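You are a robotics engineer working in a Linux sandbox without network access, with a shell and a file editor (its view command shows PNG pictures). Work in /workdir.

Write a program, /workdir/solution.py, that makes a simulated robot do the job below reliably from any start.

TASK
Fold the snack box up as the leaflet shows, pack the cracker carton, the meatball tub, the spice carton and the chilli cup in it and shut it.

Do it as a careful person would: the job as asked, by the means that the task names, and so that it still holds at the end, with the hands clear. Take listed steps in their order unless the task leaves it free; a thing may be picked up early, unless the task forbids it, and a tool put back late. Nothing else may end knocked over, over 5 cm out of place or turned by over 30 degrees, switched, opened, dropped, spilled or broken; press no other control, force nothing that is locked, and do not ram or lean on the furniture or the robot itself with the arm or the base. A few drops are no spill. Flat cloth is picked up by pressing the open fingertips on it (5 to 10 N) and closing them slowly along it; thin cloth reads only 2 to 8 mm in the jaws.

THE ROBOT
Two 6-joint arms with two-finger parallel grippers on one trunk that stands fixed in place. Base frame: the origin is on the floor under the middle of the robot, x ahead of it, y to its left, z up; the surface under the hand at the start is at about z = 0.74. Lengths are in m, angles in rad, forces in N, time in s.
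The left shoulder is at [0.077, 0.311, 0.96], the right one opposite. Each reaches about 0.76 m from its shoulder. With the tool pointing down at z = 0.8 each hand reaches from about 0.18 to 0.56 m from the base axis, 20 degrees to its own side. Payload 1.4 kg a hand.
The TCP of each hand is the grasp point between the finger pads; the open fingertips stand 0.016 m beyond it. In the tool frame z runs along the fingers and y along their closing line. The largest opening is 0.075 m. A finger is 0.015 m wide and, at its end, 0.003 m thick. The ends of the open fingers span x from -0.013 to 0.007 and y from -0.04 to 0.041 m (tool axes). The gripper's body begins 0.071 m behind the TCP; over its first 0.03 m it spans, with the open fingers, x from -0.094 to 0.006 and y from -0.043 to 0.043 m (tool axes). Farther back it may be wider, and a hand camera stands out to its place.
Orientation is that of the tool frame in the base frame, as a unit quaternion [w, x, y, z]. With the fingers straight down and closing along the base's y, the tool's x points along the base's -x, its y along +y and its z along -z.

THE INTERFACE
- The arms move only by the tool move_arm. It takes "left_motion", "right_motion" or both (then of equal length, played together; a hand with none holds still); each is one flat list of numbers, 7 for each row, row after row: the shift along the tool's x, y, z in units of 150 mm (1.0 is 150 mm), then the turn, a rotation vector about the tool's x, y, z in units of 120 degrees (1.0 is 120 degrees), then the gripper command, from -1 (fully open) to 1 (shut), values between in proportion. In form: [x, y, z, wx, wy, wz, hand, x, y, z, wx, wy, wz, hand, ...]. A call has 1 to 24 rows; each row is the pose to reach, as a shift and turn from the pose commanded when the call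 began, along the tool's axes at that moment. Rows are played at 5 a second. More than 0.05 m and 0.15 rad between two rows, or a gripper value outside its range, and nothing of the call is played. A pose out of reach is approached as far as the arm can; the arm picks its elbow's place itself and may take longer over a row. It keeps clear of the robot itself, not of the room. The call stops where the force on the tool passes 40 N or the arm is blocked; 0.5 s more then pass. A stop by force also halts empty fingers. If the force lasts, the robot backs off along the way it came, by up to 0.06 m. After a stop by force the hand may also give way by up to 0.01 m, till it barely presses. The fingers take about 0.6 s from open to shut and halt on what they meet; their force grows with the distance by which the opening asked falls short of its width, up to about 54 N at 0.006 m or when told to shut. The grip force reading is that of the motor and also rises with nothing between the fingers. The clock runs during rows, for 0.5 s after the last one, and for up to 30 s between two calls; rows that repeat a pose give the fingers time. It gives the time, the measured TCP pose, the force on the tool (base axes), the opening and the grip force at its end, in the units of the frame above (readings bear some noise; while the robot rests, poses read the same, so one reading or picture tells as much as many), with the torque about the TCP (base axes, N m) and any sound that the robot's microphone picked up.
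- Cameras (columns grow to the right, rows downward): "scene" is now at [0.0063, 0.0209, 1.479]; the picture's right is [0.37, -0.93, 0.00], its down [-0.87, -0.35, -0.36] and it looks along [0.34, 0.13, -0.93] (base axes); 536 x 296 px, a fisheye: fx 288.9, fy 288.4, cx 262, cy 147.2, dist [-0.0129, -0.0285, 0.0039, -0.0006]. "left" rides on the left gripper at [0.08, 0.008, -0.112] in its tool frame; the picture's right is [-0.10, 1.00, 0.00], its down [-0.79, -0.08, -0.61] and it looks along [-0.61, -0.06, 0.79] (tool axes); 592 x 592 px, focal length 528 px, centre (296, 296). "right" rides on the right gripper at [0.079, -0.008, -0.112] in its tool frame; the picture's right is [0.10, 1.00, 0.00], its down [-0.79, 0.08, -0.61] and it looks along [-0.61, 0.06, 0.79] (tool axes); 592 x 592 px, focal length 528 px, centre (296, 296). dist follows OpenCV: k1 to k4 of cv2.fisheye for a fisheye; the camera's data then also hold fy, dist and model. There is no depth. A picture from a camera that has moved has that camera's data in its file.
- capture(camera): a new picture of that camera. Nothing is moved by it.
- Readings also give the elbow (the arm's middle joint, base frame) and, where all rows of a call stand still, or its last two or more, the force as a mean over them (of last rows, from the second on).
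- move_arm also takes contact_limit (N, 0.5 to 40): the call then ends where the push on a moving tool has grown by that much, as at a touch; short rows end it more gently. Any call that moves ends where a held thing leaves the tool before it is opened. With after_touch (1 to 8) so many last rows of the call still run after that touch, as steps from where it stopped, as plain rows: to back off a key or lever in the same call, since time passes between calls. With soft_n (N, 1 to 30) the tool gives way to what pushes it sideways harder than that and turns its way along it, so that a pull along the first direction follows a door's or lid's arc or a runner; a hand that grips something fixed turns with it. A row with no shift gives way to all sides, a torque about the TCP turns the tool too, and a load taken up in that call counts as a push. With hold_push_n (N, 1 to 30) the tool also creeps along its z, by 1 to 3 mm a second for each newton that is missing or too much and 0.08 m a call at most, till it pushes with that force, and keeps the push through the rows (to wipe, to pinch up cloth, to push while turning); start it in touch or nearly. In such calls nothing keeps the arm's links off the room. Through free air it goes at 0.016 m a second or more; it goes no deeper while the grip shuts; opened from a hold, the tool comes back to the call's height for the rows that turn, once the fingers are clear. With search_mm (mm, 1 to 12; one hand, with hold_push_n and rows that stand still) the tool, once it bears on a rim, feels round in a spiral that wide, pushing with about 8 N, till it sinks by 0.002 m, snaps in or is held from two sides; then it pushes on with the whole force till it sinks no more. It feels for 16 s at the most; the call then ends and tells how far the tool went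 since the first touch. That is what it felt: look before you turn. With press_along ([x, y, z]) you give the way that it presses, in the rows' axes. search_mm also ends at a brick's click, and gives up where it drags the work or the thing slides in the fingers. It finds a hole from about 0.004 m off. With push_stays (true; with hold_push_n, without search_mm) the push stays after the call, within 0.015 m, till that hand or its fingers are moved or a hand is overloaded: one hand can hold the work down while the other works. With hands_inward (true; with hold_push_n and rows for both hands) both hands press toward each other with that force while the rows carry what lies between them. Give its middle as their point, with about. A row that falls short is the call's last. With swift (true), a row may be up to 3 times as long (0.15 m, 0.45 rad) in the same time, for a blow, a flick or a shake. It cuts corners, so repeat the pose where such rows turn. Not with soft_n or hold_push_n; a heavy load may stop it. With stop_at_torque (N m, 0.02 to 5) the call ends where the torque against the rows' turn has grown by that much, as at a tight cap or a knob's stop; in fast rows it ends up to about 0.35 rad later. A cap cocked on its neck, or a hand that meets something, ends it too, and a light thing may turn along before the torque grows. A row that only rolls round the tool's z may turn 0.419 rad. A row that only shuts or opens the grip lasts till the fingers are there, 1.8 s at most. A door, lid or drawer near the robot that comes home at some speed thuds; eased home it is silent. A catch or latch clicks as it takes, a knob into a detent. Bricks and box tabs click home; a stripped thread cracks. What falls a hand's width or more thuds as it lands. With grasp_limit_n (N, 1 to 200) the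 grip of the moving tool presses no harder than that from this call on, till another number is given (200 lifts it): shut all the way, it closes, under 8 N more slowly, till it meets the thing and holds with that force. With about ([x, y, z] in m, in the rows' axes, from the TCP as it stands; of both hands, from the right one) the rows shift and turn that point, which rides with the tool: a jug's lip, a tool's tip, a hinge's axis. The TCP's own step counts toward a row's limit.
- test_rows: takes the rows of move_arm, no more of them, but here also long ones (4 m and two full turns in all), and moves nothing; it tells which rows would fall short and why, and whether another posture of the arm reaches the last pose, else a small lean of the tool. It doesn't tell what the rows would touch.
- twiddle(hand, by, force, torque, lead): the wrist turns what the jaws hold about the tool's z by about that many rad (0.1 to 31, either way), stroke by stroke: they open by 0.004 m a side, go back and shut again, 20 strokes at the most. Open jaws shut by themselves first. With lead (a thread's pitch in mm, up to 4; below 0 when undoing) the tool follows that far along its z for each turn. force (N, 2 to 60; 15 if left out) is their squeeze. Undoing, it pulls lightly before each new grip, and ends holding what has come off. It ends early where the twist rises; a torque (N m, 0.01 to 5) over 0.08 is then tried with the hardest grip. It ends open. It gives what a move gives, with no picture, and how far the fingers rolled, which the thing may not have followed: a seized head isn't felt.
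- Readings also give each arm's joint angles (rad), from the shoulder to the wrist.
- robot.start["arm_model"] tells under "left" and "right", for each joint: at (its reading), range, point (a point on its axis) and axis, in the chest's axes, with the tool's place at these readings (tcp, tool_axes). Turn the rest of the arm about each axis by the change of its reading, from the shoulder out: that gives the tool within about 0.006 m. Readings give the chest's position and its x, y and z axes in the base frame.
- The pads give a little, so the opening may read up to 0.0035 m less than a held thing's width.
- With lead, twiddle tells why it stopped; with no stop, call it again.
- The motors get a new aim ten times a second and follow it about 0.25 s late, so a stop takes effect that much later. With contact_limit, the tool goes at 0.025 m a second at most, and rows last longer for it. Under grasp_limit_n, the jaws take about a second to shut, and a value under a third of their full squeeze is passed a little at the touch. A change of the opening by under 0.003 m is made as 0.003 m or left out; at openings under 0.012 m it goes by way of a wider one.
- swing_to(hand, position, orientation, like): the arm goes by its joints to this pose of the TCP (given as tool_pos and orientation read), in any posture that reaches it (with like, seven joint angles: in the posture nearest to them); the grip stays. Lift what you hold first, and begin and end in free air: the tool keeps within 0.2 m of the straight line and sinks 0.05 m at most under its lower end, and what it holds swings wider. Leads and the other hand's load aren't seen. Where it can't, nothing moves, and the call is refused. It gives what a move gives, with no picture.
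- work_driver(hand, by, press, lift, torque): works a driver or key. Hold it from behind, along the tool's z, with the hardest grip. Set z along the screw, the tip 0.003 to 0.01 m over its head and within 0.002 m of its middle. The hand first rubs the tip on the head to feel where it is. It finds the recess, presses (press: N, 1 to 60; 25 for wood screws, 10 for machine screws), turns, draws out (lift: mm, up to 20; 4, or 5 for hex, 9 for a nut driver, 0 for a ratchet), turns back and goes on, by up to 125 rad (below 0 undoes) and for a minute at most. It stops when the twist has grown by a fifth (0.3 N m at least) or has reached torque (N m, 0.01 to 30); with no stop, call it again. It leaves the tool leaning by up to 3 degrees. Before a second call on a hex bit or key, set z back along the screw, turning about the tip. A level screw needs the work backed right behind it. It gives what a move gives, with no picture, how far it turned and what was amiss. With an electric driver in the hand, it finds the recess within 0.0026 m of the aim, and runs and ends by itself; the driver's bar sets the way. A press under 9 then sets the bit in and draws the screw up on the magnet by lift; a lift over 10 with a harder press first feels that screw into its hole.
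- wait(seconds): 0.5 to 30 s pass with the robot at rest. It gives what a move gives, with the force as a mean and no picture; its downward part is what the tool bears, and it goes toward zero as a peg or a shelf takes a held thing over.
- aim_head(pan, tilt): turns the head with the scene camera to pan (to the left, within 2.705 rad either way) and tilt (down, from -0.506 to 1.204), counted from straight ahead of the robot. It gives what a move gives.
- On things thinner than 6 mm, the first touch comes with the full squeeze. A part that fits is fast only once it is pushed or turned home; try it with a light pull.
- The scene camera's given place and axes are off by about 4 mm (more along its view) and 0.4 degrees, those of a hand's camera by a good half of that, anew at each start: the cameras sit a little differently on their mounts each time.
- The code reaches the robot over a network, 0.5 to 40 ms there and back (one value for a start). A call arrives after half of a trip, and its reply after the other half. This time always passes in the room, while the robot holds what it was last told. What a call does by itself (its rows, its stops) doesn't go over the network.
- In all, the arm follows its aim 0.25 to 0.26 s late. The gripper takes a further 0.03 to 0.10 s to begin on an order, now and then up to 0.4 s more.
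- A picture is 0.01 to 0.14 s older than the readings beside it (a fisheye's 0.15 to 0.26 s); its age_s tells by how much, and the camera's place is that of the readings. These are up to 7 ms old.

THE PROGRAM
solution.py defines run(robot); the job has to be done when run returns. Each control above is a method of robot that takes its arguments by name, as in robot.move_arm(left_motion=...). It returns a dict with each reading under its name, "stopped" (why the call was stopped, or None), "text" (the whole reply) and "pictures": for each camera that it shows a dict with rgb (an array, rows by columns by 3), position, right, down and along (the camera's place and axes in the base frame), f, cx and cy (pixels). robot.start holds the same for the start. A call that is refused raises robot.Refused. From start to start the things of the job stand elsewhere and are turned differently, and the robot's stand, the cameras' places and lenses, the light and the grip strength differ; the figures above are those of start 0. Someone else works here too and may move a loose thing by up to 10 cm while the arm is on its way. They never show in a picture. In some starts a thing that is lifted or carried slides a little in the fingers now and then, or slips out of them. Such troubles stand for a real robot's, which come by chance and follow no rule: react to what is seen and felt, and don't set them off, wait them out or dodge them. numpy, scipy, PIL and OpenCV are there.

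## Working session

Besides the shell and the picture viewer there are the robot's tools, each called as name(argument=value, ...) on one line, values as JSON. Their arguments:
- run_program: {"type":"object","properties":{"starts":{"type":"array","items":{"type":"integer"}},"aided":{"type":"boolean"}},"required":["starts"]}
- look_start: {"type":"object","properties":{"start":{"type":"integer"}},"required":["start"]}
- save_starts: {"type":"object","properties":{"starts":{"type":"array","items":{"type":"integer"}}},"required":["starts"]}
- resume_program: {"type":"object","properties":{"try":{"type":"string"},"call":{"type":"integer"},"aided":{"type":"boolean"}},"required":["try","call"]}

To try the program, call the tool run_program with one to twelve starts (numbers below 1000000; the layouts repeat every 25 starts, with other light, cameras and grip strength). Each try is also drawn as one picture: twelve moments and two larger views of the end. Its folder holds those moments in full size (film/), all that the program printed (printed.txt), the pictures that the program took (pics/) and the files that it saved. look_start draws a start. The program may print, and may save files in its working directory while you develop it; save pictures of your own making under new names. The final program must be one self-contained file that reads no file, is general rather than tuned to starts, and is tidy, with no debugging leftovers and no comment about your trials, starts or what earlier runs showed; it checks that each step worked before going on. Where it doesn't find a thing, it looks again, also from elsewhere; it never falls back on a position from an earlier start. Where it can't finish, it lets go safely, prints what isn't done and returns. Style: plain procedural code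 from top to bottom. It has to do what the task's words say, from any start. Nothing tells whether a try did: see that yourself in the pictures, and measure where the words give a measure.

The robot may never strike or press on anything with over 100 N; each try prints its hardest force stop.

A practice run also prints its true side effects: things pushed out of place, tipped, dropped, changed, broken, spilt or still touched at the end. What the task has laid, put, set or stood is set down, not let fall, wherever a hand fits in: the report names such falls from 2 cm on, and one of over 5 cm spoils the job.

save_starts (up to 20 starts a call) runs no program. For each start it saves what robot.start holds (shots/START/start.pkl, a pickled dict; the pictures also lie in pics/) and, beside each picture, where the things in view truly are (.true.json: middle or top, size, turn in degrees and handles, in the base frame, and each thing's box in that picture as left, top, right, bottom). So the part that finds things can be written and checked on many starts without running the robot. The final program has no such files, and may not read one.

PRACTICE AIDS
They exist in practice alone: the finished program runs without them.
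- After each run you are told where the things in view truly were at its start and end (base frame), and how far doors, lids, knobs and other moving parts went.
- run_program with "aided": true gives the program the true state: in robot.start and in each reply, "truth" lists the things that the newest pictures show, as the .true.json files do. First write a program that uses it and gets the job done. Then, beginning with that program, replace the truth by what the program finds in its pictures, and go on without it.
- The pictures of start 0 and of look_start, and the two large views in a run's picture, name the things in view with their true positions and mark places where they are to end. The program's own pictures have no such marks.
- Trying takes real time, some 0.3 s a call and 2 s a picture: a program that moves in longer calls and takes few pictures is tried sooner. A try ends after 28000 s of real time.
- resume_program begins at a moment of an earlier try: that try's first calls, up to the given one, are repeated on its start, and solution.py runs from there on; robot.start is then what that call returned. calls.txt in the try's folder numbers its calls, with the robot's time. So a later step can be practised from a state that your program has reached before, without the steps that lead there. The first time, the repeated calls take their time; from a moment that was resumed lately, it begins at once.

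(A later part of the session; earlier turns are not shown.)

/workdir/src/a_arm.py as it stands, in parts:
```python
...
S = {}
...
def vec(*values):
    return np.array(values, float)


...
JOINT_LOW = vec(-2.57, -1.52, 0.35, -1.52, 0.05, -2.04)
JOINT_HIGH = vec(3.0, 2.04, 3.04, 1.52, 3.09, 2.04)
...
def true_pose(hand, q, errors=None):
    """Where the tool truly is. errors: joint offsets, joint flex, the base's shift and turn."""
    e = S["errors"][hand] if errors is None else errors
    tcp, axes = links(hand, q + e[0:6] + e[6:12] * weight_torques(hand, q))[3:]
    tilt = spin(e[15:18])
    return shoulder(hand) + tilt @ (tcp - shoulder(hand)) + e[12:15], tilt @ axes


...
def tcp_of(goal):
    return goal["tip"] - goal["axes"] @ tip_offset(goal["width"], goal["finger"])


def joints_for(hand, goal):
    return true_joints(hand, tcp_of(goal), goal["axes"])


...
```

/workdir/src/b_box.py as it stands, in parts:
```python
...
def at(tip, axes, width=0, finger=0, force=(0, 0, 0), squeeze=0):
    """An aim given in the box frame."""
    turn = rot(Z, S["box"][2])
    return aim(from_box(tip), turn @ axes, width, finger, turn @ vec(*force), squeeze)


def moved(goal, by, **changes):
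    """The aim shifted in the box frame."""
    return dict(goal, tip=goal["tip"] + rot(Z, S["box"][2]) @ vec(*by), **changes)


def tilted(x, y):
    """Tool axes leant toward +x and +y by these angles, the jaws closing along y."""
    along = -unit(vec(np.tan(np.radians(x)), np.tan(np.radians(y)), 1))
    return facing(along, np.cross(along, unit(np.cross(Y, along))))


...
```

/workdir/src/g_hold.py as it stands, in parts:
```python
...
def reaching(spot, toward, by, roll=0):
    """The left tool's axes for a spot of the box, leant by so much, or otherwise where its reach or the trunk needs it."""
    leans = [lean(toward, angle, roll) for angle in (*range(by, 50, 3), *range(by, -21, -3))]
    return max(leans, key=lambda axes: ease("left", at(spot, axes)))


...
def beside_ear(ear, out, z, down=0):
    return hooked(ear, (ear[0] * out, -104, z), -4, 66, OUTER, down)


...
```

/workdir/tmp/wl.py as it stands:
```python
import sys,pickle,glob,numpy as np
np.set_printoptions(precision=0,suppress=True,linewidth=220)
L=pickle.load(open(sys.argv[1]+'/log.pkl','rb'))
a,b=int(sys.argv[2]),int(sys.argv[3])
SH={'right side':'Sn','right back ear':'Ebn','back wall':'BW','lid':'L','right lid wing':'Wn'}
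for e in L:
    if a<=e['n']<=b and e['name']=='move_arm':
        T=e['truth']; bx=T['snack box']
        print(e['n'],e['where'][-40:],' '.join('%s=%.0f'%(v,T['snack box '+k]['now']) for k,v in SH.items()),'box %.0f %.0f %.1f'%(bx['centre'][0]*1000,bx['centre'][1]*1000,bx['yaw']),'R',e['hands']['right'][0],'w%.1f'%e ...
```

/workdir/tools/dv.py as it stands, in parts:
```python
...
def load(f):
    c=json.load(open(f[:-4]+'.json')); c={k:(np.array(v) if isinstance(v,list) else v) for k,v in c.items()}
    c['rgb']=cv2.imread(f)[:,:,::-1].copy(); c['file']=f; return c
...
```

```bash
cd /workdir; python tmp/wl.py runs/138_start122 657 702 | cut -c1-200; sed -n '/110 lift/,/204 shift/p' runs/138_start118/log.txt | cut -c1-200;  python tmp/wl.py runs/138_start118 153 162 | cut -c1-200; python tmp/wl.py runs/138_start118 184 190 | cut -c1-200; python tmp/wl.py runs/138_start143 152 160 | cut -c1-200; python tmp/wl.py runs/138_start93 158 162 | cut -c1-200
```

```text
657 rease:64>take:147>arrive:21>set_jaws:317 Sn=89 Ebn=91 BW=34 L=37 Wn=0 box 432 -193 176.0 R [-204. -420.  239.] w45.6 aim [-204. -421.  240.] F [-0. -0.  0.]
658 6>crease:64>take:147>arrive:22>swing:111 Sn=89 Ebn=91 BW=34 L=37 Wn=0 box 432 -193 176.0 R [-138. -179.  176.] w35.4 aim [-137. -179.  176.] F [ 0.  0. -0.]
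660 :149>hold_wall:67>arrive:21>set_jaws:317 Sn=89 Ebn=91 BW=34 L=37 Wn=0 box 432 -193 176.0 R [-138. -179.  176.] w35.4 aim [-137. -179.  176.] F [ 0.  0. -0.]
661 ake:149>hold_wall:67>arrive:22>swing:111 Sn=89 Ebn=91 BW=34 L=37 Wn=0 box 432 -193 176.0 R [-138. -179.  176.] w35.4 aim 0 F 0
662 ake:149>hold_wall:67>arrive:22>swing:111 Sn=89 Ebn=91 BW=34 L=36 Wn=0 box 432 -193 176.0 R [-138. -179.  176.] w35.4 aim [-137. -179.  176.] F [ 0.  0. -0.]
664 wing:246>crease:64>take:149>hold_wall:68 Sn=89 Ebn=91 BW=34 L=36 Wn=0 box 444 -208 175.0 R [-138. -179.  176.] w35.4 aim [-137. -179.  176.] F [ 0.  0. -0.]
665 wing:246>crease:64>take:149>hold_wall:69 Sn=89 Ebn=91 BW=34 L=36 Wn=0 box 450 -210 174.0 R [-138. -178.  176.] w35.4 aim [-137. -179.  176.] F [ 0.  0. -0.]
666 wing:246>crease:64>take:149>hold_wall:70 Sn=89 Ebn=91 BW=34 L=36 Wn=0 box 450 -210 174.0 R [-138. -178.  176.] w35.4 aim [-137. -179.  176.] F [ 0.  0. -0.]
667 ings:98>turn_wing:246>crease:64>take:150 Sn=89 Ebn=91 BW=34 L=36 Wn=0 box 450 -210 174.0 R [-117. -164.  137.] w35.4 aim [-116. -164.  139.] F [-0. -0.  1.]
668 ings:98>turn_wing:246>crease:64>take:152 Sn=89 Ebn=91 BW=34 L=36 Wn=-2 box 450 -210 174.0 R [-115. -167.  139.] w2.0 aim [-116. -164.  139.] F [-0.  1.  0.]
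669 fold_wings:98>turn_wing:246>crease:65 Sn=89 Ebn=91 BW=34 L=35 Wn=56 box 448 -212 173.0 R [-102. -141.  148.] w2.0 aim [-102. -140.  148.] F [ 0.  1. -0.]
670 fold_wings:98>turn_wing:246>crease:67 Sn=89 Ebn=91 BW=34 L=35 Wn=50 box 448 -212 173.0 R [-102. -139.  147.] w25.2 aim [-102. -140.  148.] F [-0. -0.  1.]
671 fold_wings:98>turn_wing:246>crease:68 Sn=89 Ebn=91 BW=34 L=35 Wn=50 box 448 -212 173.0 R [-112. -138.  186.] w25.2 aim [-112. -137.  186.] F [-0.  0.  0.]
672 ngs:98>turn_wing:246>crease:69>let_go:78 Sn=89 Ebn=91 BW=34 L=35 Wn=50 box 448 -212 173.0 R [-112. -138.  186.] w25.2 aim [-112. -137.  186.] F [-0.  0.  1.]
673 ngs:98>turn_wing:246>crease:69>let_go:81 Sn=89 Ebn=91 BW=34 L=35 Wn=50 box 447 -214 174.0 R [-112. -138.  186.] w25.2 aim [-112. -137.  186.] F [-0.  0.  1.]
674 ngs:98>turn_wing:246>crease:69>let_go:82 Sn=89 Ebn=91 BW=34 L=35 Wn=50 box 430 -183 -179.0 R [-112. -138.  186.] w25.2 aim [-112. -137.  186.] F [-0.  0.  0.]
675 >look:228>find_box:152>park:15>swing:111 Sn=89 Ebn=91 BW=33 L=35 Wn=50 box 430 -183 -179.0 R [-112. -138.  187.] w25.2 aim 0 F 0
676 >look:228>find_box:152>park:15>swing:111 Sn=89 Ebn=91 BW=33 L=35 Wn=50 box 430 -183 -179.0 R [-112. -138.  187.] w25.2 aim [-112. -137.  186.] F [-0.  0.  0.]
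677 >look:228>find_box:152>park:15>swing:111 Sn=89 Ebn=91 BW=33 L=35 Wn=50 box 430 -183 -179.0 R [-203. -418.  237.] w25.2 aim [-204. -421.  240.] F [-1.  0.  2.]
679 29>measure:206>snap_from:56>set_jaws:317 Sn=89 Ebn=91 BW=33 L=35 Wn=50 box 430 -183 -179.0 R [-240. -409.  238.] w75.1 aim [-240. -410.  240.] F [-0.  0.  1.]
680 k:229>measure:206>snap_from:58>swing:111 Sn=89 Ebn=91 BW=33 L=35 Wn=50 box 430 -183 -179.0 R [-149. -157.  199.] w75.1 aim [-148. -156.  199.] F [ 0.  0. -0.]
682 k:229>measure:206>snap_from:58>swing:111 Sn=89 Ebn=91 BW=33 L=35 Wn=50 box 430 -183 -179.0 R [-56.  23. 180.] w75.1 aim [-55.  24. 180.] F [-0.  0.  0.]
684 8>look:229>measure:208>park:15>swing:111 Sn=89 Ebn=91 BW=33 L=35 Wn=50 box 430 -183 -179.0 R [-243. -402.  289.] w75.1 aim 0 F 0
685 8>look:229>measure:208>park:15>swing:111 Sn=89 Ebn=91 BW=33 L=35 Wn=50 box 430 -183 -179.0 R [-240. -408.  241.] w75.1 aim [-240. -410.  240.] F [ 0. -0. -0.]
686 _wing:251>flatten:92>arrive:22>swing:111 Sn=89 Ebn=91 BW=33 L=35 Wn=50 box 430 -183 -179.0 R [-121. -187.  120.] w75.1 aim 0 F 0
687 _wing:251>flatten:92>arrive:22>swing:111 Sn=89 Ebn=91 BW=33 L=35 Wn=50 box 430 -183 -179.0 R [-121. -187.  120.] w75.1 aim [-120. -187.  121.] F [0. 0. 0.]
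689 n:93>hold_wall:67>arrive:21>set_jaws:317 Sn=89 Ebn=91 BW=33 L=35 Wn=50 box 430 -183 -179.0 R [-121. -187.  120.] w75.1 aim [-120. -187.  121.] F [0. 0. 0.]
690 tten:93>hold_wall:67>arrive:22>swing:111 Sn=89 Ebn=91 BW=33 L=35 Wn=50 box 430 -183 -179.0 R [-121. -187.  120.] w75.1 aim 0 F 0
691 tten:93>hold_wall:67>arrive:22>swing:111 Sn=89 Ebn=91 BW=33 L=35 Wn=50 box 430 -183 -179.0 R [-121. -186.  120.] w75.1 aim [-120. -187.  121.] F [ 0. -0.  0.]
693 flatten_wing:251>flatten:93>hold_wall:68 Sn=89 Ebn=91 BW=33 L=35 Wn=50 box 430 -183 -179.0 R [-121. -186.  120.] w75.1 aim [-120. -187.  121.] F [ 0. -0.  1.]
694 flatten_wing:251>flatten:93>hold_wall:69 Sn=89 Ebn=91 BW=33 L=35 Wn=50 box 429 -183 -179.0 R [-122. -186.  120.] w75.1 aim [-120. -187.  121.] F [ 0. -0.  1.]
695 flatten_wing:251>flatten:93>hold_wall:70 Sn=89 Ebn=91 BW=33 L=35 Wn=50 box 429 -183 -179.0 R [-122. -186.  120.] w75.1 aim [-120. -187.  121.] F [ 0. -0.  1.]
696 old_wings:99>flatten_wing:251>flatten:94 Sn=89 Ebn=91 BW=36 L=39 Wn=50 box 429 -183 -179.0 R [ -83. -150.  134.] w75.1 aim [ -81. -150.  135.] F [-0. -0.  1.]
697 old_wings:99>flatten_wing:251>flatten:98 Sn=89 Ebn=91 BW=36 L=38 Wn=168 box 452 -174 -172.0 R [ -54. -165.  128.] w2.0 aim [ -47. -160.  132.] F [2. 1. 1.]
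698 old_wings:99>flatten_wing:251>flatten:99 Sn=89 Ebn=91 BW=36 L=37 Wn=88 box 447 -174 -175.0 R [ -72. -144.  136.] w73.4 aim [ -72. -145.  137.] F [-1. -1.  2.]
699 ld_wings:99>flatten_wing:251>flatten:101 Sn=89 Ebn=91 BW=36 L=37 Wn=88 box 447 -175 -175.0 R [-111. -181.  123.] w73.4 aim [-111. -181.  123.] F [-0. -0.  0.]
700 9>flatten_wing:251>flatten:102>let_go:78 Sn=89 Ebn=91 BW=36 L=37 Wn=88 box 444 -176 -177.0 R [-111. -181.  123.] w73.4 aim [-111. -181.  123.] F [-0. -0.  1.]
701 9>flatten_wing:251>flatten:102>let_go:81 Sn=89 Ebn=91 BW=36 L=37 Wn=88 box 444 -176 -177.0 R [-111. -181.  123.] w73.4 aim [-111. -181.  123.] F [-0. -0.  1.]
702 9>flatten_wing:251>flatten:102>let_go:82 Sn=89 Ebn=91 BW=36 L=37 Wn=88 box 444 -176 -177.0 R [-111. -181.  122.] w73.4 aim [-111. -181.  123.] F [-0. -0.  1.]
# 110 lift_side near 146 t=300 Sn=16 Eff=1 Efn=1 Ebn=1 box 481 -242 y0 z1 t0 | off [-0.9  1.3  0.6]  22s
# 146 raise_side near 
  >> 159 fold_sides:105>raise_side:45 stopped in row 3 (right hand): the held thing left the tool; the commanded pose is now the measured one
177 t=368 Sn=20 Eff=1 Efn=1 WT=1 Ebn=1 box 496 -241 y5 z1 t0 | off [-1.6  1.   0.9]  23s
# 177 raise_side near 204 t=433 Sn=79 Eff=1 Efn=-1 WT=1 Ebn=-1 box 502 -242 y7 z1 t0 | off [0.1 1.4 0.6]  21s
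# 204 shift_box [ 380. -244.    0.] 220 t=468 Sn=79 Eff=1 Efn=-1 WT=1 Ebn=-1 box 383 -243 y0 z1 t0 | off [1.4 0.7 0.3]  16s
153 105>raise_side:37>hold_front:51>press:31 Sn=16 Ebn=1 BW=-0 L=0 Wn=0 box 481 -242 -180.0 R [-125.  -39.   74.] w44.0 aim [-124.  -40.   73.] F [ 3.  1. -3.]
154 105>raise_side:37>hold_front:51>press:32 Sn=16 Ebn=1 BW=-0 L=0 Wn=0 box 481 -242 -180.0 R [-125.  -39.   74.] w44.0 aim [-124.  -40.   73.] F [ 3.  1. -3.]
155 105>raise_side:37>hold_front:51>press:33 Sn=16 Ebn=1 BW=-0 L=0 Wn=0 box 481 -242 -180.0 R [-125.  -39.   74.] w44.0 aim [-124.  -40.   73.] F [ 3.  1. -3.]
156 fold_sides:105>raise_side:38 Sn=16 Ebn=1 BW=-0 L=0 Wn=0 box 481 -242 -180.0 R [-125.  -40.   28.] w44.0 aim [-141.  -40.   16.] F [-0. -0.  1.]
157 fold_sides:105>raise_side:39 Sn=16 Ebn=1 BW=-0 L=0 Wn=0 box 481 -242 -180.0 R [-114.  -41.   19.] w44.0 aim [-132.  -40.    4.] F [ 2.  0. -1.]
158 fold_sides:105>raise_side:42 Sn=46 Ebn=1 BW=-0 L=0 Wn=0 box 495 -242 -175.0 R [-103.  -49.   35.] w3.0 aim [-98. -40.  39.] F [ 4.  2. -1.]
159 fold_sides:105>raise_side:45 Sn=20 Ebn=1 BW=0 L=-0 Wn=0 box 496 -241 -175.0 R [-97. -44.  35.] w0.0 aim 0 F 0
162 fold_sides:105>raise_side:45>recover:308 Sn=20 Ebn=1 BW=0 L=-0 Wn=0 box 496 -241 -175.0 R [-97. -45.  35.] w0.0 aim [-97. -44.  35.] F [ 0.  0. -0.]
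184 105>raise_side:37>hold_front:51>press:31 Sn=20 Ebn=1 BW=-0 L=0 Wn=0 box 496 -241 -175.0 R [-120.  -40.   73.] w45.0 aim [-120.  -40.   74.] F [-1. -0.  1.]
185 105>raise_side:37>hold_front:51>press:32 Sn=20 Ebn=1 BW=-0 L=0 Wn=0 box 496 -242 -175.0 R [-120.  -40.   73.] w45.0 aim [-120.  -40.   74.] F [-1. -0.  1.]
186 105>raise_side:37>hold_front:51>press:33 Sn=20 Ebn=1 BW=-0 L=0 Wn=0 box 496 -242 -175.0 R [-120.  -40.   73.] w45.0 aim [-120.  -40.   74.] F [-1. -0.  0.]
187 fold_sides:105>raise_side:38 Sn=20 Ebn=1 BW=-0 L=0 Wn=0 box 496 -242 -175.0 R [-122.  -40.   30.] w45.0 aim [-138.  -40.   17.] F [ 1.  0. -1.]
188 fold_sides:105>raise_side:39 Sn=21 Ebn=1 BW=-0 L=0 Wn=0 box 496 -242 -175.0 R [-109.  -41.   21.] w45.0 aim [-129.  -40.    5.] F [ 2.  0. -2.]
189 fold_sides:105>raise_side:42 Sn=80 Ebn=1 BW=-1 L=0 Wn=0 box 504 -241 -172.0 R [-86. -45.  37.] w2.0 aim [-98. -40.  35.] F [ 2.  1. -0.]
190 fold_sides:105>raise_side:45 Sn=114 Ebn=1 BW=-0 L=0 Wn=0 box 502 -242 -173.0 R [-68. -43.  33.] w2.0 aim [-71. -40.  28.] F [-1.  0. -3.]
152 105>raise_side:37>hold_front:51>press:31 Sn=16 Ebn=1 BW=-0 L=0 Wn=0 box 480 -245 -179.0 R [-123.  -39.   73.] w44.4 aim [-124.  -40.   73.] F [-1. -1.  2.]
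153 105>raise_side:37>hold_front:51>press:32 Sn=16 Ebn=1 BW=-0 L=0 Wn=0 box 480 -245 -179.0 R [-123.  -39.   73.] w44.4 aim [-124.  -40.   73.] F [-1. -1.  1.]
154 105>raise_side:37>hold_front:51>press:33 Sn=16 Ebn=1 BW=-0 L=0 Wn=0 box 480 -245 -179.0 R [-123.  -39.   73.] w44.4 aim [-124.  -40.   73.] F [-1. -1.  1.]
155 fold_sides:105>raise_side:38 Sn=16 Ebn=1 BW=-0 L=0 Wn=0 box 480 -245 -179.0 R [-125.  -40.   28.] w44.4 aim [-141.  -40.   16.] F [-2. -1.  4.]
156 fold_sides:105>raise_side:39 Sn=16 Ebn=1 BW=-0 L=0 Wn=0 box 480 -245 -179.0 R [-113.  -42.   19.] w44.4 aim [-132.  -40.    4.] F [ 1.  1. -0.]
157 fold_sides:105>raise_side:42 Sn=59 Ebn=1 BW=-0 L=0 Wn=0 box 492 -245 -175.0 R [-97. -48.  37.] w5.5 aim [-98. -40.  39.] F [2. 2. 1.]
158 fold_sides:105>free_hands:28>let_go:78 Sn=54 Ebn=1 BW=-0 L=0 Wn=0 box 492 -245 -175.0 R [-101.  -49.   36.] w5.8 aim [-97. -48.  37.] F [ 1.  1. -0.]
159 fold_sides:105>free_hands:28>let_go:81 Sn=29 Ebn=1 BW=-0 L=-0 Wn=0 box 492 -245 -175.0 R [-99. -48.  35.] w25.9 aim [-97. -48.  37.] F [-0.  0.  1.]
160 fold_sides:105>free_hands:28>let_go:82 Sn=29 Ebn=1 BW=-0 L=-0 Wn=0 box 492 -245 -175.0 R [-101.  -47.   85.] w25.9 aim [-100.  -48.   87.] F [-0. -0.  1.]
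158 105>raise_side:37>hold_front:51>press:33 Sn=16 Ebn=1 BW=-0 L=0 Wn=0 box 479 -249 -180.0 R [-126.  -41.   73.] w43.9 aim [-124.  -40.   73.] F [ 4.  1. -5.]
159 fold_sides:105>raise_side:38 Sn=16 Ebn=1 BW=-0 L=0 Wn=0 box 479 -249 -180.0 R [-127.  -41.   27.] w43.9 aim [-142.  -40.   16.] F [ 1. -0. -0.]
160 fold_sides:105>raise_side:39 Sn=16 Ebn=1 BW=-0 L=0 Wn=0 box 479 -249 -179.0 R [-113.  -42.   18.] w44.1 aim [-133.  -40.    4.] F [ 1.  0. -0.]
161 fold_sides:105>raise_side:42 Sn=80 Ebn=1 BW=-0 L=0 Wn=0 box 486 -250 -177.0 R [-88. -46.  40.] w2.1 aim [-98. -40.  39.] F [1. 1. 1.]
162 fold_sides:105>raise_side:45 Sn=117 Ebn=1 BW=0 L=-0 Wn=0 box 485 -250 -178.0 R [-65. -43.  36.] w2.0 aim [-68. -40.  32.] F [-1.  1. -4.]
```

```bash
cd /workdir; cat > tmp/wl2.py <<'E'
import sys,pickle,glob,numpy as np
np.set_printoptions(precision=0,suppress=True,linewidth=220)
L=pickle.load(open(sys.argv[1]+'/log.pkl','rb'))
a,b=int(sys.argv[2]),int(sys.argv[3])
for e in L:
    if a<=e['n']<=b and e['name']=='move_arm':
        T=e['truth']; bx=T['snack box']
        print(e['n'],e['where'][-30:],'box %.0f %.0f %.1f'%(bx['centre'][0]*1000,bx['centre'][1]*1000,bx['yaw']),'L',e['hands']['left'][0],'w%.1f'%e['hands']['left'][3], 'aim',e.get('push',{}).get('left',[0,0])[1],'F',e.get('push',{}).get('left',[0,0])[0],'q',' '.join('%.2f'%x for x in e['left_joint angles']), 'wf',e['left_wrist_force'])
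E
python tmp/wl2.py runs/138_start122 660 674;  python tmp/wl2.py runs/138_start122 690 702; python tmp/wl2.py runs/138_start122 588 594
cat > tmp/hw.py <<'E'
import sys,pickle,glob,numpy as np
for d in sorted(glob.glob('runs/12[79]_*')+glob.glob('runs/130_*')+glob.glob('runs/138_start122')):
    L=[e for e in pickle.load(open(d+'/log.pkl','rb')) if e['name']=='move_arm']; o=[]
    for p,e in zip(L,L[1:]):
        if e['where'].endswith('hold_wall:68') or e['where'].endswith('hold_wall:66'):
            a,b=(np.array(x['truth']['snack box']['centre'][:2])*1000 for x in (p,e)); m=np.linalg.norm(a-b)
            o.append('%d@%.0f:%.0f'%(e['n'],a[0],m)+('!' if m>4 else ''))
    print(d[5:],' '.join(o))
E
python tmp/hw.py | grep '!'
```

```text
660 wall:67>arrive:21>set_jaws:317 box 432 -193 176.0 L [-220.  680.  237.] w35.0 aim [-220.  680.  240.] F [-0.  0.  1.] q -0.70 0.04 0.00 1.74 1.22 1.59 0.04 wf [-2.2, -1.5, -0.9]
661 ld_wall:67>arrive:22>swing:111 box 432 -193 176.0 L [ 11. 119.  81.] w35.0 aim 0 F 0 q 0.79 1.29 0.00 0.35 1.31 1.88 0.67 wf [-0.4, 0.3, 1.3]
662 ld_wall:67>arrive:22>swing:111 box 432 -193 176.0 L [-13.  97.  56.] w34.7 aim [ 4. 79. 88.] F [-0. -0. -0.] q 0.85 1.33 0.00 0.36 1.30 1.90 0.70 wf [-6.3, 7.1, 2.5]
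664 rease:64>take:149>hold_wall:68 box 444 -208 175.0 L [15. 63. 80.] w15.0 aim [ 5. 78. 28.] F [ 2. -0. -9.] q 0.86 1.19 0.00 0.59 0.99 1.90 0.70 wf [-8.2, 8.0, 12.1]
665 rease:64>take:149>hold_wall:69 box 450 -210 174.0 L [ 9. 67. 57.] w0.0 aim [ 5. 78. 28.] F [ 1.  0. -5.] q 0.86 1.23 0.00 0.60 0.99 1.89 0.69 wf [-8.8, 8.8, 6.5]
666 rease:64>take:149>hold_wall:70 box 450 -210 174.0 L [ 8. 68. 56.] w0.0 aim [ 5. 78. 28.] F [  2.  -1. -14.] q 0.86 1.24 0.00 0.58 1.01 1.89 0.70 wf [-7.0, 4.3, 16.0]
667 rn_wing:246>crease:64>take:150 box 450 -210 174.0 L [ 8. 68. 56.] w0.0 aim [ 5. 78. 28.] F [  2.  -0. -14.] q 0.86 1.24 0.00 0.58 1.01 1.89 0.70 wf [-5.1, 2.4, 15.0]
668 rn_wing:246>crease:64>take:152 box 450 -210 174.0 L [ 8. 68. 56.] w0.0 aim [ 5. 78. 28.] F [  2.  -0. -14.] q 0.86 1.24 0.00 0.58 1.01 1.89 0.70 wf [-4.1, 3.7, 15.5]
669 ngs:98>turn_wing:246>crease:65 box 448 -212 173.0 L [ 9. 67. 56.] w0.0 aim [ 5. 78. 28.] F [  2.  -0. -14.] q 0.86 1.24 0.00 0.58 1.01 1.89 0.70 wf [-3.3, 3.1, 15.4]
670 ngs:98>turn_wing:246>crease:67 box 448 -212 173.0 L [ 9. 67. 56.] w0.0 aim [ 5. 78. 28.] F [  2.  -0. -14.] q 0.86 1.24 0.00 0.58 1.01 1.89 0.70 wf [-4.1, 3.5, 15.9]
671 ngs:98>turn_wing:246>crease:68 box 448 -212 173.0 L [ 9. 67. 56.] w0.0 aim [ 5. 78. 28.] F [  2.  -0. -14.] q 0.86 1.24 0.00 0.58 1.01 1.89 0.70 wf [-4.2, 3.0, 14.9]
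672 n_wing:246>crease:69>let_go:78 box 448 -212 173.0 L [-7. 82. 29.] w0.0 aim [ 9. 67. 56.] F [-0.  1. -3.] q 0.86 1.40 0.00 0.34 1.22 1.90 0.71 wf [4.6, -4.8, 0.0]
673 n_wing:246>crease:69>let_go:81 box 447 -214 174.0 L [ 3. 74. 45.] w20.1 aim [ 9. 67. 56.] F [ 0.  1. -7.] q 0.86 1.38 0.00 0.33 1.19 1.90 0.71 wf [3.2, -3.9, 5.5]
674 n_wing:246>crease:69>let_go:82 box 430 -183 -179.0 L [-24.  91.  69.] w20.1 aim [ -3.  67. 103.] F [-1.  0.  2.] q 0.88 1.30 0.00 0.38 1.32 1.91 0.72 wf [-2.6, 4.8, 0.4]
690 ld_wall:67>arrive:22>swing:111 box 430 -183 -179.0 L [ 3. 78. 86.] w35.0 aim 0 F 0 q 0.86 1.17 0.00 0.58 1.17 1.93 0.79 wf [-4.0, 4.7, 0.4]
691 ld_wall:67>arrive:22>swing:111 box 430 -183 -179.0 L [ 3. 78. 86.] w35.0 aim [ 5. 78. 88.] F [ 0. -0. -0.] q 0.86 1.17 0.00 0.58 1.17 1.93 0.79 wf [-3.4, 5.1, 0.3]
693 ng:251>flatten:93>hold_wall:68 box 430 -183 -179.0 L [ 3. 80. 23.] w14.6 aim [ 5. 78. 28.] F [-0. -0.  1.] q 0.86 1.20 0.00 0.77 0.95 1.93 0.80 wf [-3.4, 5.0, 1.1]
694 ng:251>flatten:93>hold_wall:69 box 429 -183 -179.0 L [ 3. 78. 26.] w8.8 aim [ 5. 78. 28.] F [ 1. -0. -1.] q 0.86 1.21 0.00 0.75 0.97 1.93 0.80 wf [0.6, 1.3, -2.0]
695 ng:251>flatten:93>hold_wall:70 box 429 -183 -179.0 L [ 2. 80. 23.] w8.8 aim [ 5. 78. 28.] F [-1.  0. -6.] q 0.86 1.20 0.00 0.78 0.95 1.92 0.80 wf [1.5, -2.5, 6.4]
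696 99>flatten_wing:251>flatten:94 box 429 -183 -179.0 L [ 2. 80. 23.] w8.8 aim [ 5. 78. 28.] F [-1.  0. -6.] q 0.86 1.20 0.00 0.78 0.95 1.92 0.80 wf [1.4, -3.4, 5.7]
697 99>flatten_wing:251>flatten:98 box 452 -174 -172.0 L [13. 86. 23.] w9.2 aim [ 5. 78. 28.] F [-2.  0. -5.] q 0.84 1.20 0.00 0.78 0.94 1.94 0.85 wf [2.2, -0.6, 4.7]
698 99>flatten_wing:251>flatten:99 box 447 -174 -175.0 L [12. 86. 23.] w8.8 aim [ 5. 78. 28.] F [-2.  0. -4.] q 0.84 1.20 0.00 0.78 0.94 1.94 0.82 wf [2.0, 0.2, 5.0]
699 9>flatten_wing:251>flatten:101 box 447 -175 -175.0 L [12. 86. 23.] w8.8 aim [ 5. 78. 28.] F [-1.  0. -5.] q 0.84 1.20 0.00 0.78 0.94 1.94 0.82 wf [0.9, 1.1, 5.0]
700 wing:251>flatten:102>let_go:78 box 444 -176 -177.0 L [15. 86. 23.] w8.8 aim [12. 86. 23.] F [ 0. -0. -1.] q 0.84 1.20 0.00 0.79 0.92 1.93 0.79 wf [2.2, -2.9, -0.4]
701 wing:251>flatten:102>let_go:81 box 444 -176 -177.0 L [11. 87. 21.] w28.9 aim [12. 86. 23.] F [-0.  0.  1.] q 0.84 1.18 0.00 0.82 0.91 1.92 0.78 wf [-2.1, 3.7, -1.4]
702 wing:251>flatten:102>let_go:82 box 444 -176 -177.0 L [ 2. 86. 67.] w28.9 aim [ 0. 86. 70.] F [-1.  0.  2.] q 0.85 1.09 0.00 0.82 1.00 1.93 0.79 wf [3.3, -3.2, -2.0]
588 ld_wall:67>arrive:22>swing:111 box 382 -205 163.0 L [ 4. 79. 87.] w34.7 aim [ 5. 78. 88.] F [-0. -0.  1.] q 0.91 1.08 0.00 0.76 0.99 1.83 0.52 wf [-2.1, 2.8, 0.7]
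590 rease:64>take:149>hold_wall:68 box 382 -205 163.0 L [ 2. 80. 24.] w15.3 aim [ 5. 78. 28.] F [-1. -0.  2.] q 0.91 1.13 0.00 0.91 0.79 1.83 0.53 wf [1.2, -2.8, 1.6]
591 rease:64>take:149>hold_wall:69 box 382 -206 162.0 L [ 3. 80. 25.] w8.8 aim [ 5. 78. 28.] F [ 0. -0.  1.] q 0.91 1.14 0.00 0.90 0.80 1.82 0.52 wf [-0.1, -1.3, 0.9]
592 rease:64>take:149>hold_wall:70 box 382 -206 162.0 L [ 1. 80. 24.] w8.8 aim [ 5. 78. 28.] F [-0.  0. -6.] q 0.91 1.13 0.00 0.91 0.79 1.82 0.52 wf [2.9, -4.6, 5.2]
593 rn_wing:246>crease:64>take:150 box 382 -206 162.0 L [ 1. 80. 24.] w8.8 aim [ 5. 78. 28.] F [-0.  0. -6.] q 0.91 1.13 0.00 0.91 0.79 1.82 0.52 wf [1.3, -3.0, 4.2]
594 rn_wing:246>crease:64>take:152 box 382 -206 162.0 L [ 1. 80. 24.] w8.8 aim [ 5. 78. 28.] F [-0.  0. -6.] q 0.91 1.13 0.00 0.91 0.79 1.82 0.52 wf [1.2, -1.9, 3.6]
138_start122 590@382:0 617@381:0 664@432:19! 693@430:0
```

```bash
cd /workdir; sed -n 55,111p src/c_route.py; cat > tmp/q.py <<'E'
import sys,pickle,glob,numpy as np
for _f in sorted(glob.glob('/workdir/src/*.py')): exec(compile(open(_f).read(),_f,'exec'),globals())
np.set_printoptions(precision=2,suppress=True,linewidth=200)
M=pickle.load(open('runs/138_start122/marks.pkl','rb'))
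S.update(M[656][0]); S['reply']=M[656][1]
def miss(h,g,fix):
    q=joints_for(h,g)
    if fix: q+=max(0, JOINT_LOW[2] - q[2]) * vec(0, -0.5, 1, -0.5, 0, 0)
    q=np.clip(q,JOINT_LOW,JOINT_HIGH); return q[2],(true_pose(h,q)[0]-tcp_of(g))
for box in (S['box'],(437,-205,-8),(437,-205,2),(449,-217,-3),(425,-190,-3),(413,-175,-3)):
    S['box']=vec(*box); goal = at((5, 78, 28), tilted(-28, 0), 35)
    for up in (60,0): g=moved(goal,up*Z); print(S['box'],up,miss('left',g,0),miss('left',g,1))
    for name,g in (('lid',at((10, 74, 53+45), tilted(-12, 50))),('top',at((0, 75.5, 53+45), tilted(-12, 35)))): print('   ',name,miss('left',g,0),miss('left',g,1))
M=pickle.load(open('runs/138_start118/marks.pkl','rb'))
S.update(M[146][0]); S['reply']=M[146][1]
for box in (S['box'],(496,-241,5),(510,-243,7)):
    S['box']=vec(*box); ax=reaching((0, 95, 2), 115, 32); g=at((0,95,2),ax)
    for up in (45,0): print(S['box'],up,ax[:,2],miss('left',moved(g,up*Z),0),miss('left',moved(g,up*Z),1))
    for z in (60,0): g=beside_ear((1,1),145,z); print('  far ear',miss('right',g,0),miss('right',g,1))
E
python tmp/q.py
```

```text
    def room(q):
        middles, radii = arm_balls(hand, q, width)
        upper_arm, middles, radii = np.linspace(*middles[-2:], 8), middles[:-1], radii[:-1]
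        arms = (np.linalg.norm(middles[:, None] - others, axis=2) - sizes).min(1) - 10
        own = np.linalg.norm(middles[:29, None] - upper_arm, axis=2).min(1) - 45 - radii[:29]
        nearest = np.min([things.query(middles)[0], middles[:, 2] - TABLE, off_trunk(middles), arms], axis=0)
        return min(own.min(), (nearest - radii).min())

    return room


def joint_steps(first, last, size):
    count = 1 + int(np.linalg.norm((last - first) * vec(1.4, 1.4, 1.2, 1, 1, 1)) / size)
    return np.linspace(first, last, count + 1)[1:]


def route(hand, first, last, width):
    """Joint angles by way of which the arm gets from first to last without touching anything, or None."""
    room = room_around(hand, width)
    ends = [(q, room(q) - 2) for q in (first, last)]

    def free(a, b):
        return all(room(q) > min([ROOM] + [near + 25 * np.linalg.norm(q - end) for end, near in ends])
                   for q in joint_steps(a, b, 0.04)[::-1])

    def raised(q, by):
        tcp, axes = links(hand, q)[3:]
        return np.clip(joints_at(hand, tcp + by * unit(Z - axes[:, 2]), axes), JOINT_LOW + 0.1, JOINT_HIGH - 0.1)

    if free(first, last):
        return [last]
    chance, trees = np.random.default_rng(0), ([[first]], [[last]])
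    for attempt in range(600):
        tree, facing_tree = trees[attempt % 2], trees[1 - attempt % 2]
        chain = tree[0] if attempt < 6 else tree[chance.integers(len(tree))]
        q = raised(chain[-1], 50 * (1 + attempt // 2) if attempt < 6 else 30) + (attempt >= 6) * chance.normal(0, 0.22, 6)
        if (q > JOINT_LOW + 0.08).all() and (q < JOINT_HIGH - 0.08).all() and q[2] > 0.5 and free(chain[-1], q):
            tree.append(chain + [q])
            nearest = min(facing_tree, key=lambda c: np.linalg.norm(c[-1] - q))
            if free(q, nearest[-1]):
                return (chain + [q] + nearest[::-1])[::1 - 2 * (attempt % 2)][1:]
    return None


def swing(hand, goal, rest=0):
    """Go round everything to an aim in free air; the grip stays."""
    now, q = S["aim"][hand], joints_for(hand, S["aim"][hand])
    stations = route(hand, q, joints_for(hand, goal), read_width(hand))
    if stations is None:
        raise Trouble("no free way for the " + hand + " hand")
    way = []
    for first, last in zip([q] + stations, stations):
        for q in joint_steps(first, last, 0.14):
            tcp, axes = true_pose(hand, q)
            way.append(aim(tcp + FINGER_END * axes[:, 2], axes, now["width"], squeeze=now["squeeze"]))
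        way.append(way[-1])
    play({hand: way[:-1] + way[-1:] * rest})
[ 428.9  -191.63   -3.45] 60 (np.float64(0.35), array([-15.59,  18.  , -32.9 ])) (np.float64(0.35), array([-1.87,  2.07, -0.01]))
[ 428.9  -191.63   -3.45] 0 (np.float64(0.5901435954023687), array([-0.06,  0.07, -0.06])) (np.float64(0.5901435954023687), array([-0.06,  0.07, -0.06]))
    lid (np.float64(1.1281908262569709), array([-0.08,  0.05, -0.09])) (np.float64(1.1281908262569709), array([-0.08,  0.05, -0.09]))
    top (np.float64(0.9542953258145044), array([-0.08,  0.05, -0.08])) (np.float64(0.9542953258145044), array([-0.08,  0.05, -0.08]))
[ 437. -205.   -8.] 60 (np.float64(0.35), array([-25.92,  29.16, -36.69])) (np.float64(0.35), array([-11.96,  13.18,  -3.25]))
[ 437. -205.   -8.] 0 (np.float64(0.35), array([-21.94,  24.82, -34.19])) (np.float64(0.35), array([-5.82,  6.4 , -0.28]))
    lid (np.float64(0.7573253814269664), array([-0.07,  0.04, -0.07])) (np.float64(0.7573253814269664), array([-0.07,  0.04, -0.07]))
    top (np.float64(0.488405984997736), array([-0.06,  0.04, -0.04])) (np.float64(0.488405984997736), array([-0.06,  0.04, -0.04]))
[ 437. -205.    2.] 60 (np.float64(0.35), array([-25.54,  30.26, -35.63])) (np.float64(0.35), array([-12.01,  13.94,  -3.44]))
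[ 437. -205.    2.] 0 (np.float64(0.35), array([-21.57,  25.7 , -33.02])) (np.float64(0.35), array([-5.94,  6.89, -0.35]))
    lid (np.float64(1.2026070328360747), array([-0.09,  0.05, -0.1 ])) (np.float64(1.2026070328360747), array([-0.09,  0.05, -0.1 ]))
    top (np.float64(0.9829139821821563), array([-0.08,  0.06, -0.08])) (np.float64(0.9829139821821563), array([-0.08,  0.06, -0.08]))
[ 449. -217.   -3.] 60 (np.float64(0.35), array([-36.31,  41.52, -39.46])) (np.float64(0.35), array([-22.42,  25.25,  -6.55]))
[ 449. -217.   -3.] 0 (np.float64(0.35), array([-32.62,  37.41, -35.27])) (np.float64(0.35), array([-16.65,  18.75,  -1.92]))
    lid (np.float64(0.8307026068339275), array([-0.07,  0.04, -0.08])) (np.float64(0.8307026068339275), array([-0.07,  0.04, -0.08]))
    top (np.float64(0.4851399952999551), array([-0.06,  0.04, -0.05])) (np.float64(0.4851399952999551), array([-0.06,  0.04, -0.05]))
[ 425. -190.   -3.] 60 (np.float64(0.40581227468418785), array([-0.05,  0.05, -0.03])) (np.float64(0.40581227468418785), array([-0.05,  0.05, -0.03]))
[ 425. -190.   -3.] 0 (np.float64(0.6641087070060694), array([-0.07,  0.08, -0.06])) (np.float64(0.6641087070060694), array([-0.07,  0.08, -0.06]))
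    lid (np.float64(1.181608661356176), array([-0.09,  0.05, -0.09])) (np.float64(1.181608661356176), array([-0.09,  0.05, -0.09]))
    top (np.float64(1.0129382022097715), array([-0.08,  0.06, -0.08])) (np.float64(1.0129382022097715), array([-0.08,  0.06, -0.08]))
[ 413. -175.   -3.] 60 (np.float64(0.8034761156330897), array([-0.06,  0.07, -0.05])) (np.float64(0.8034761156330897), array([-0.06,  0.07, -0.05]))
[ 413. -175.   -3.] 0 (np.float64(0.9321803426204713), array([-0.08,  0.09, -0.08])) (np.float64(0.9321803426204713), array([-0.08,  0.09, -0.08]))
    lid (np.float64(1.3215690495241394), array([-0.09,  0.05, -0.1 ])) (np.float64(1.3215690495241394), array([-0.09,  0.05, -0.1 ]))
    top (np.float64(1.179804613908489), array([-0.09,  0.06, -0.09])) (np.float64(1.179804613908489), array([-0.09,  0.06, -0.09]))
[ 476.23 -243.99    0.49] 45 [ 0.22 -0.48 -0.85] (np.float64(1.0676865848809778), array([-0.05,  0.04, -0.07])) (np.float64(1.0676865848809778), array([-0.05,  0.04, -0.07]))
[ 476.23 -243.99    0.49] 0 [ 0.22 -0.48 -0.85] (np.float64(1.0903037901455048), array([-0.07,  0.05, -0.09])) (np.float64(1.0903037901455048), array([-0.07,  0.05, -0.09]))
  far ear (np.float64(0.35), array([-38.48,   5.68, -36.86])) (np.float64(0.35), array([-28.88,   4.38,  -7.46]))
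  far ear (np.float64(0.35), array([-59.94,   8.98, -27.99])) (np.float64(0.35), array([-34.04,   5.18,  -1.6 ]))
[ 496. -241.    5.] 45 [ 0.22 -0.48 -0.85] (np.float64(1.0599082065846912), array([-0.05,  0.04, -0.08])) (np.float64(1.0599082065846912), array([-0.05,  0.04, -0.08]))
[ 496. -241.    5.] 0 [ 0.22 -0.48 -0.85] (np.float64(1.082241745730962), array([-0.07,  0.05, -0.09])) (np.float64(1.082241745730962), array([-0.07,  0.05, -0.09]))
  far ear (np.float64(0.35), array([-68.85,   8.18, -40.95])) (np.float64(0.35), array([-58.97,   7.14, -11.76]))
  far ear (np.float64(0.35), array([-89.36,  10.7 , -29.33])) (np.float64(0.35), array([-62.64,   7.6 ,  -3.31]))
[ 510. -243.    7.] 45 [ 0.22 -0.48 -0.85] (np.float64(0.9917283133410664), array([-0.05,  0.04, -0.07])) (np.float64(0.9917283133410664), array([-0.05,  0.04, -0.07]))
[ 510. -243.    7.] 0 [ 0.22 -0.48 -0.85] (np.float64(1.0152783220548123), array([-0.06,  0.05, -0.09])) (np.float64(1.0152783220548123), array([-0.06,  0.05, -0.09]))
  far ear (np.float64(0.35), array([-87.98,   9.75, -43.31])) (np.float64(0.35), array([-77.95,   8.78, -14.24]))
  far ear (np.float64(0.35), array([-107.51,   11.99,  -30.21])) (np.float64(0.35), array([-80.71,   9.11,  -4.31]))
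```

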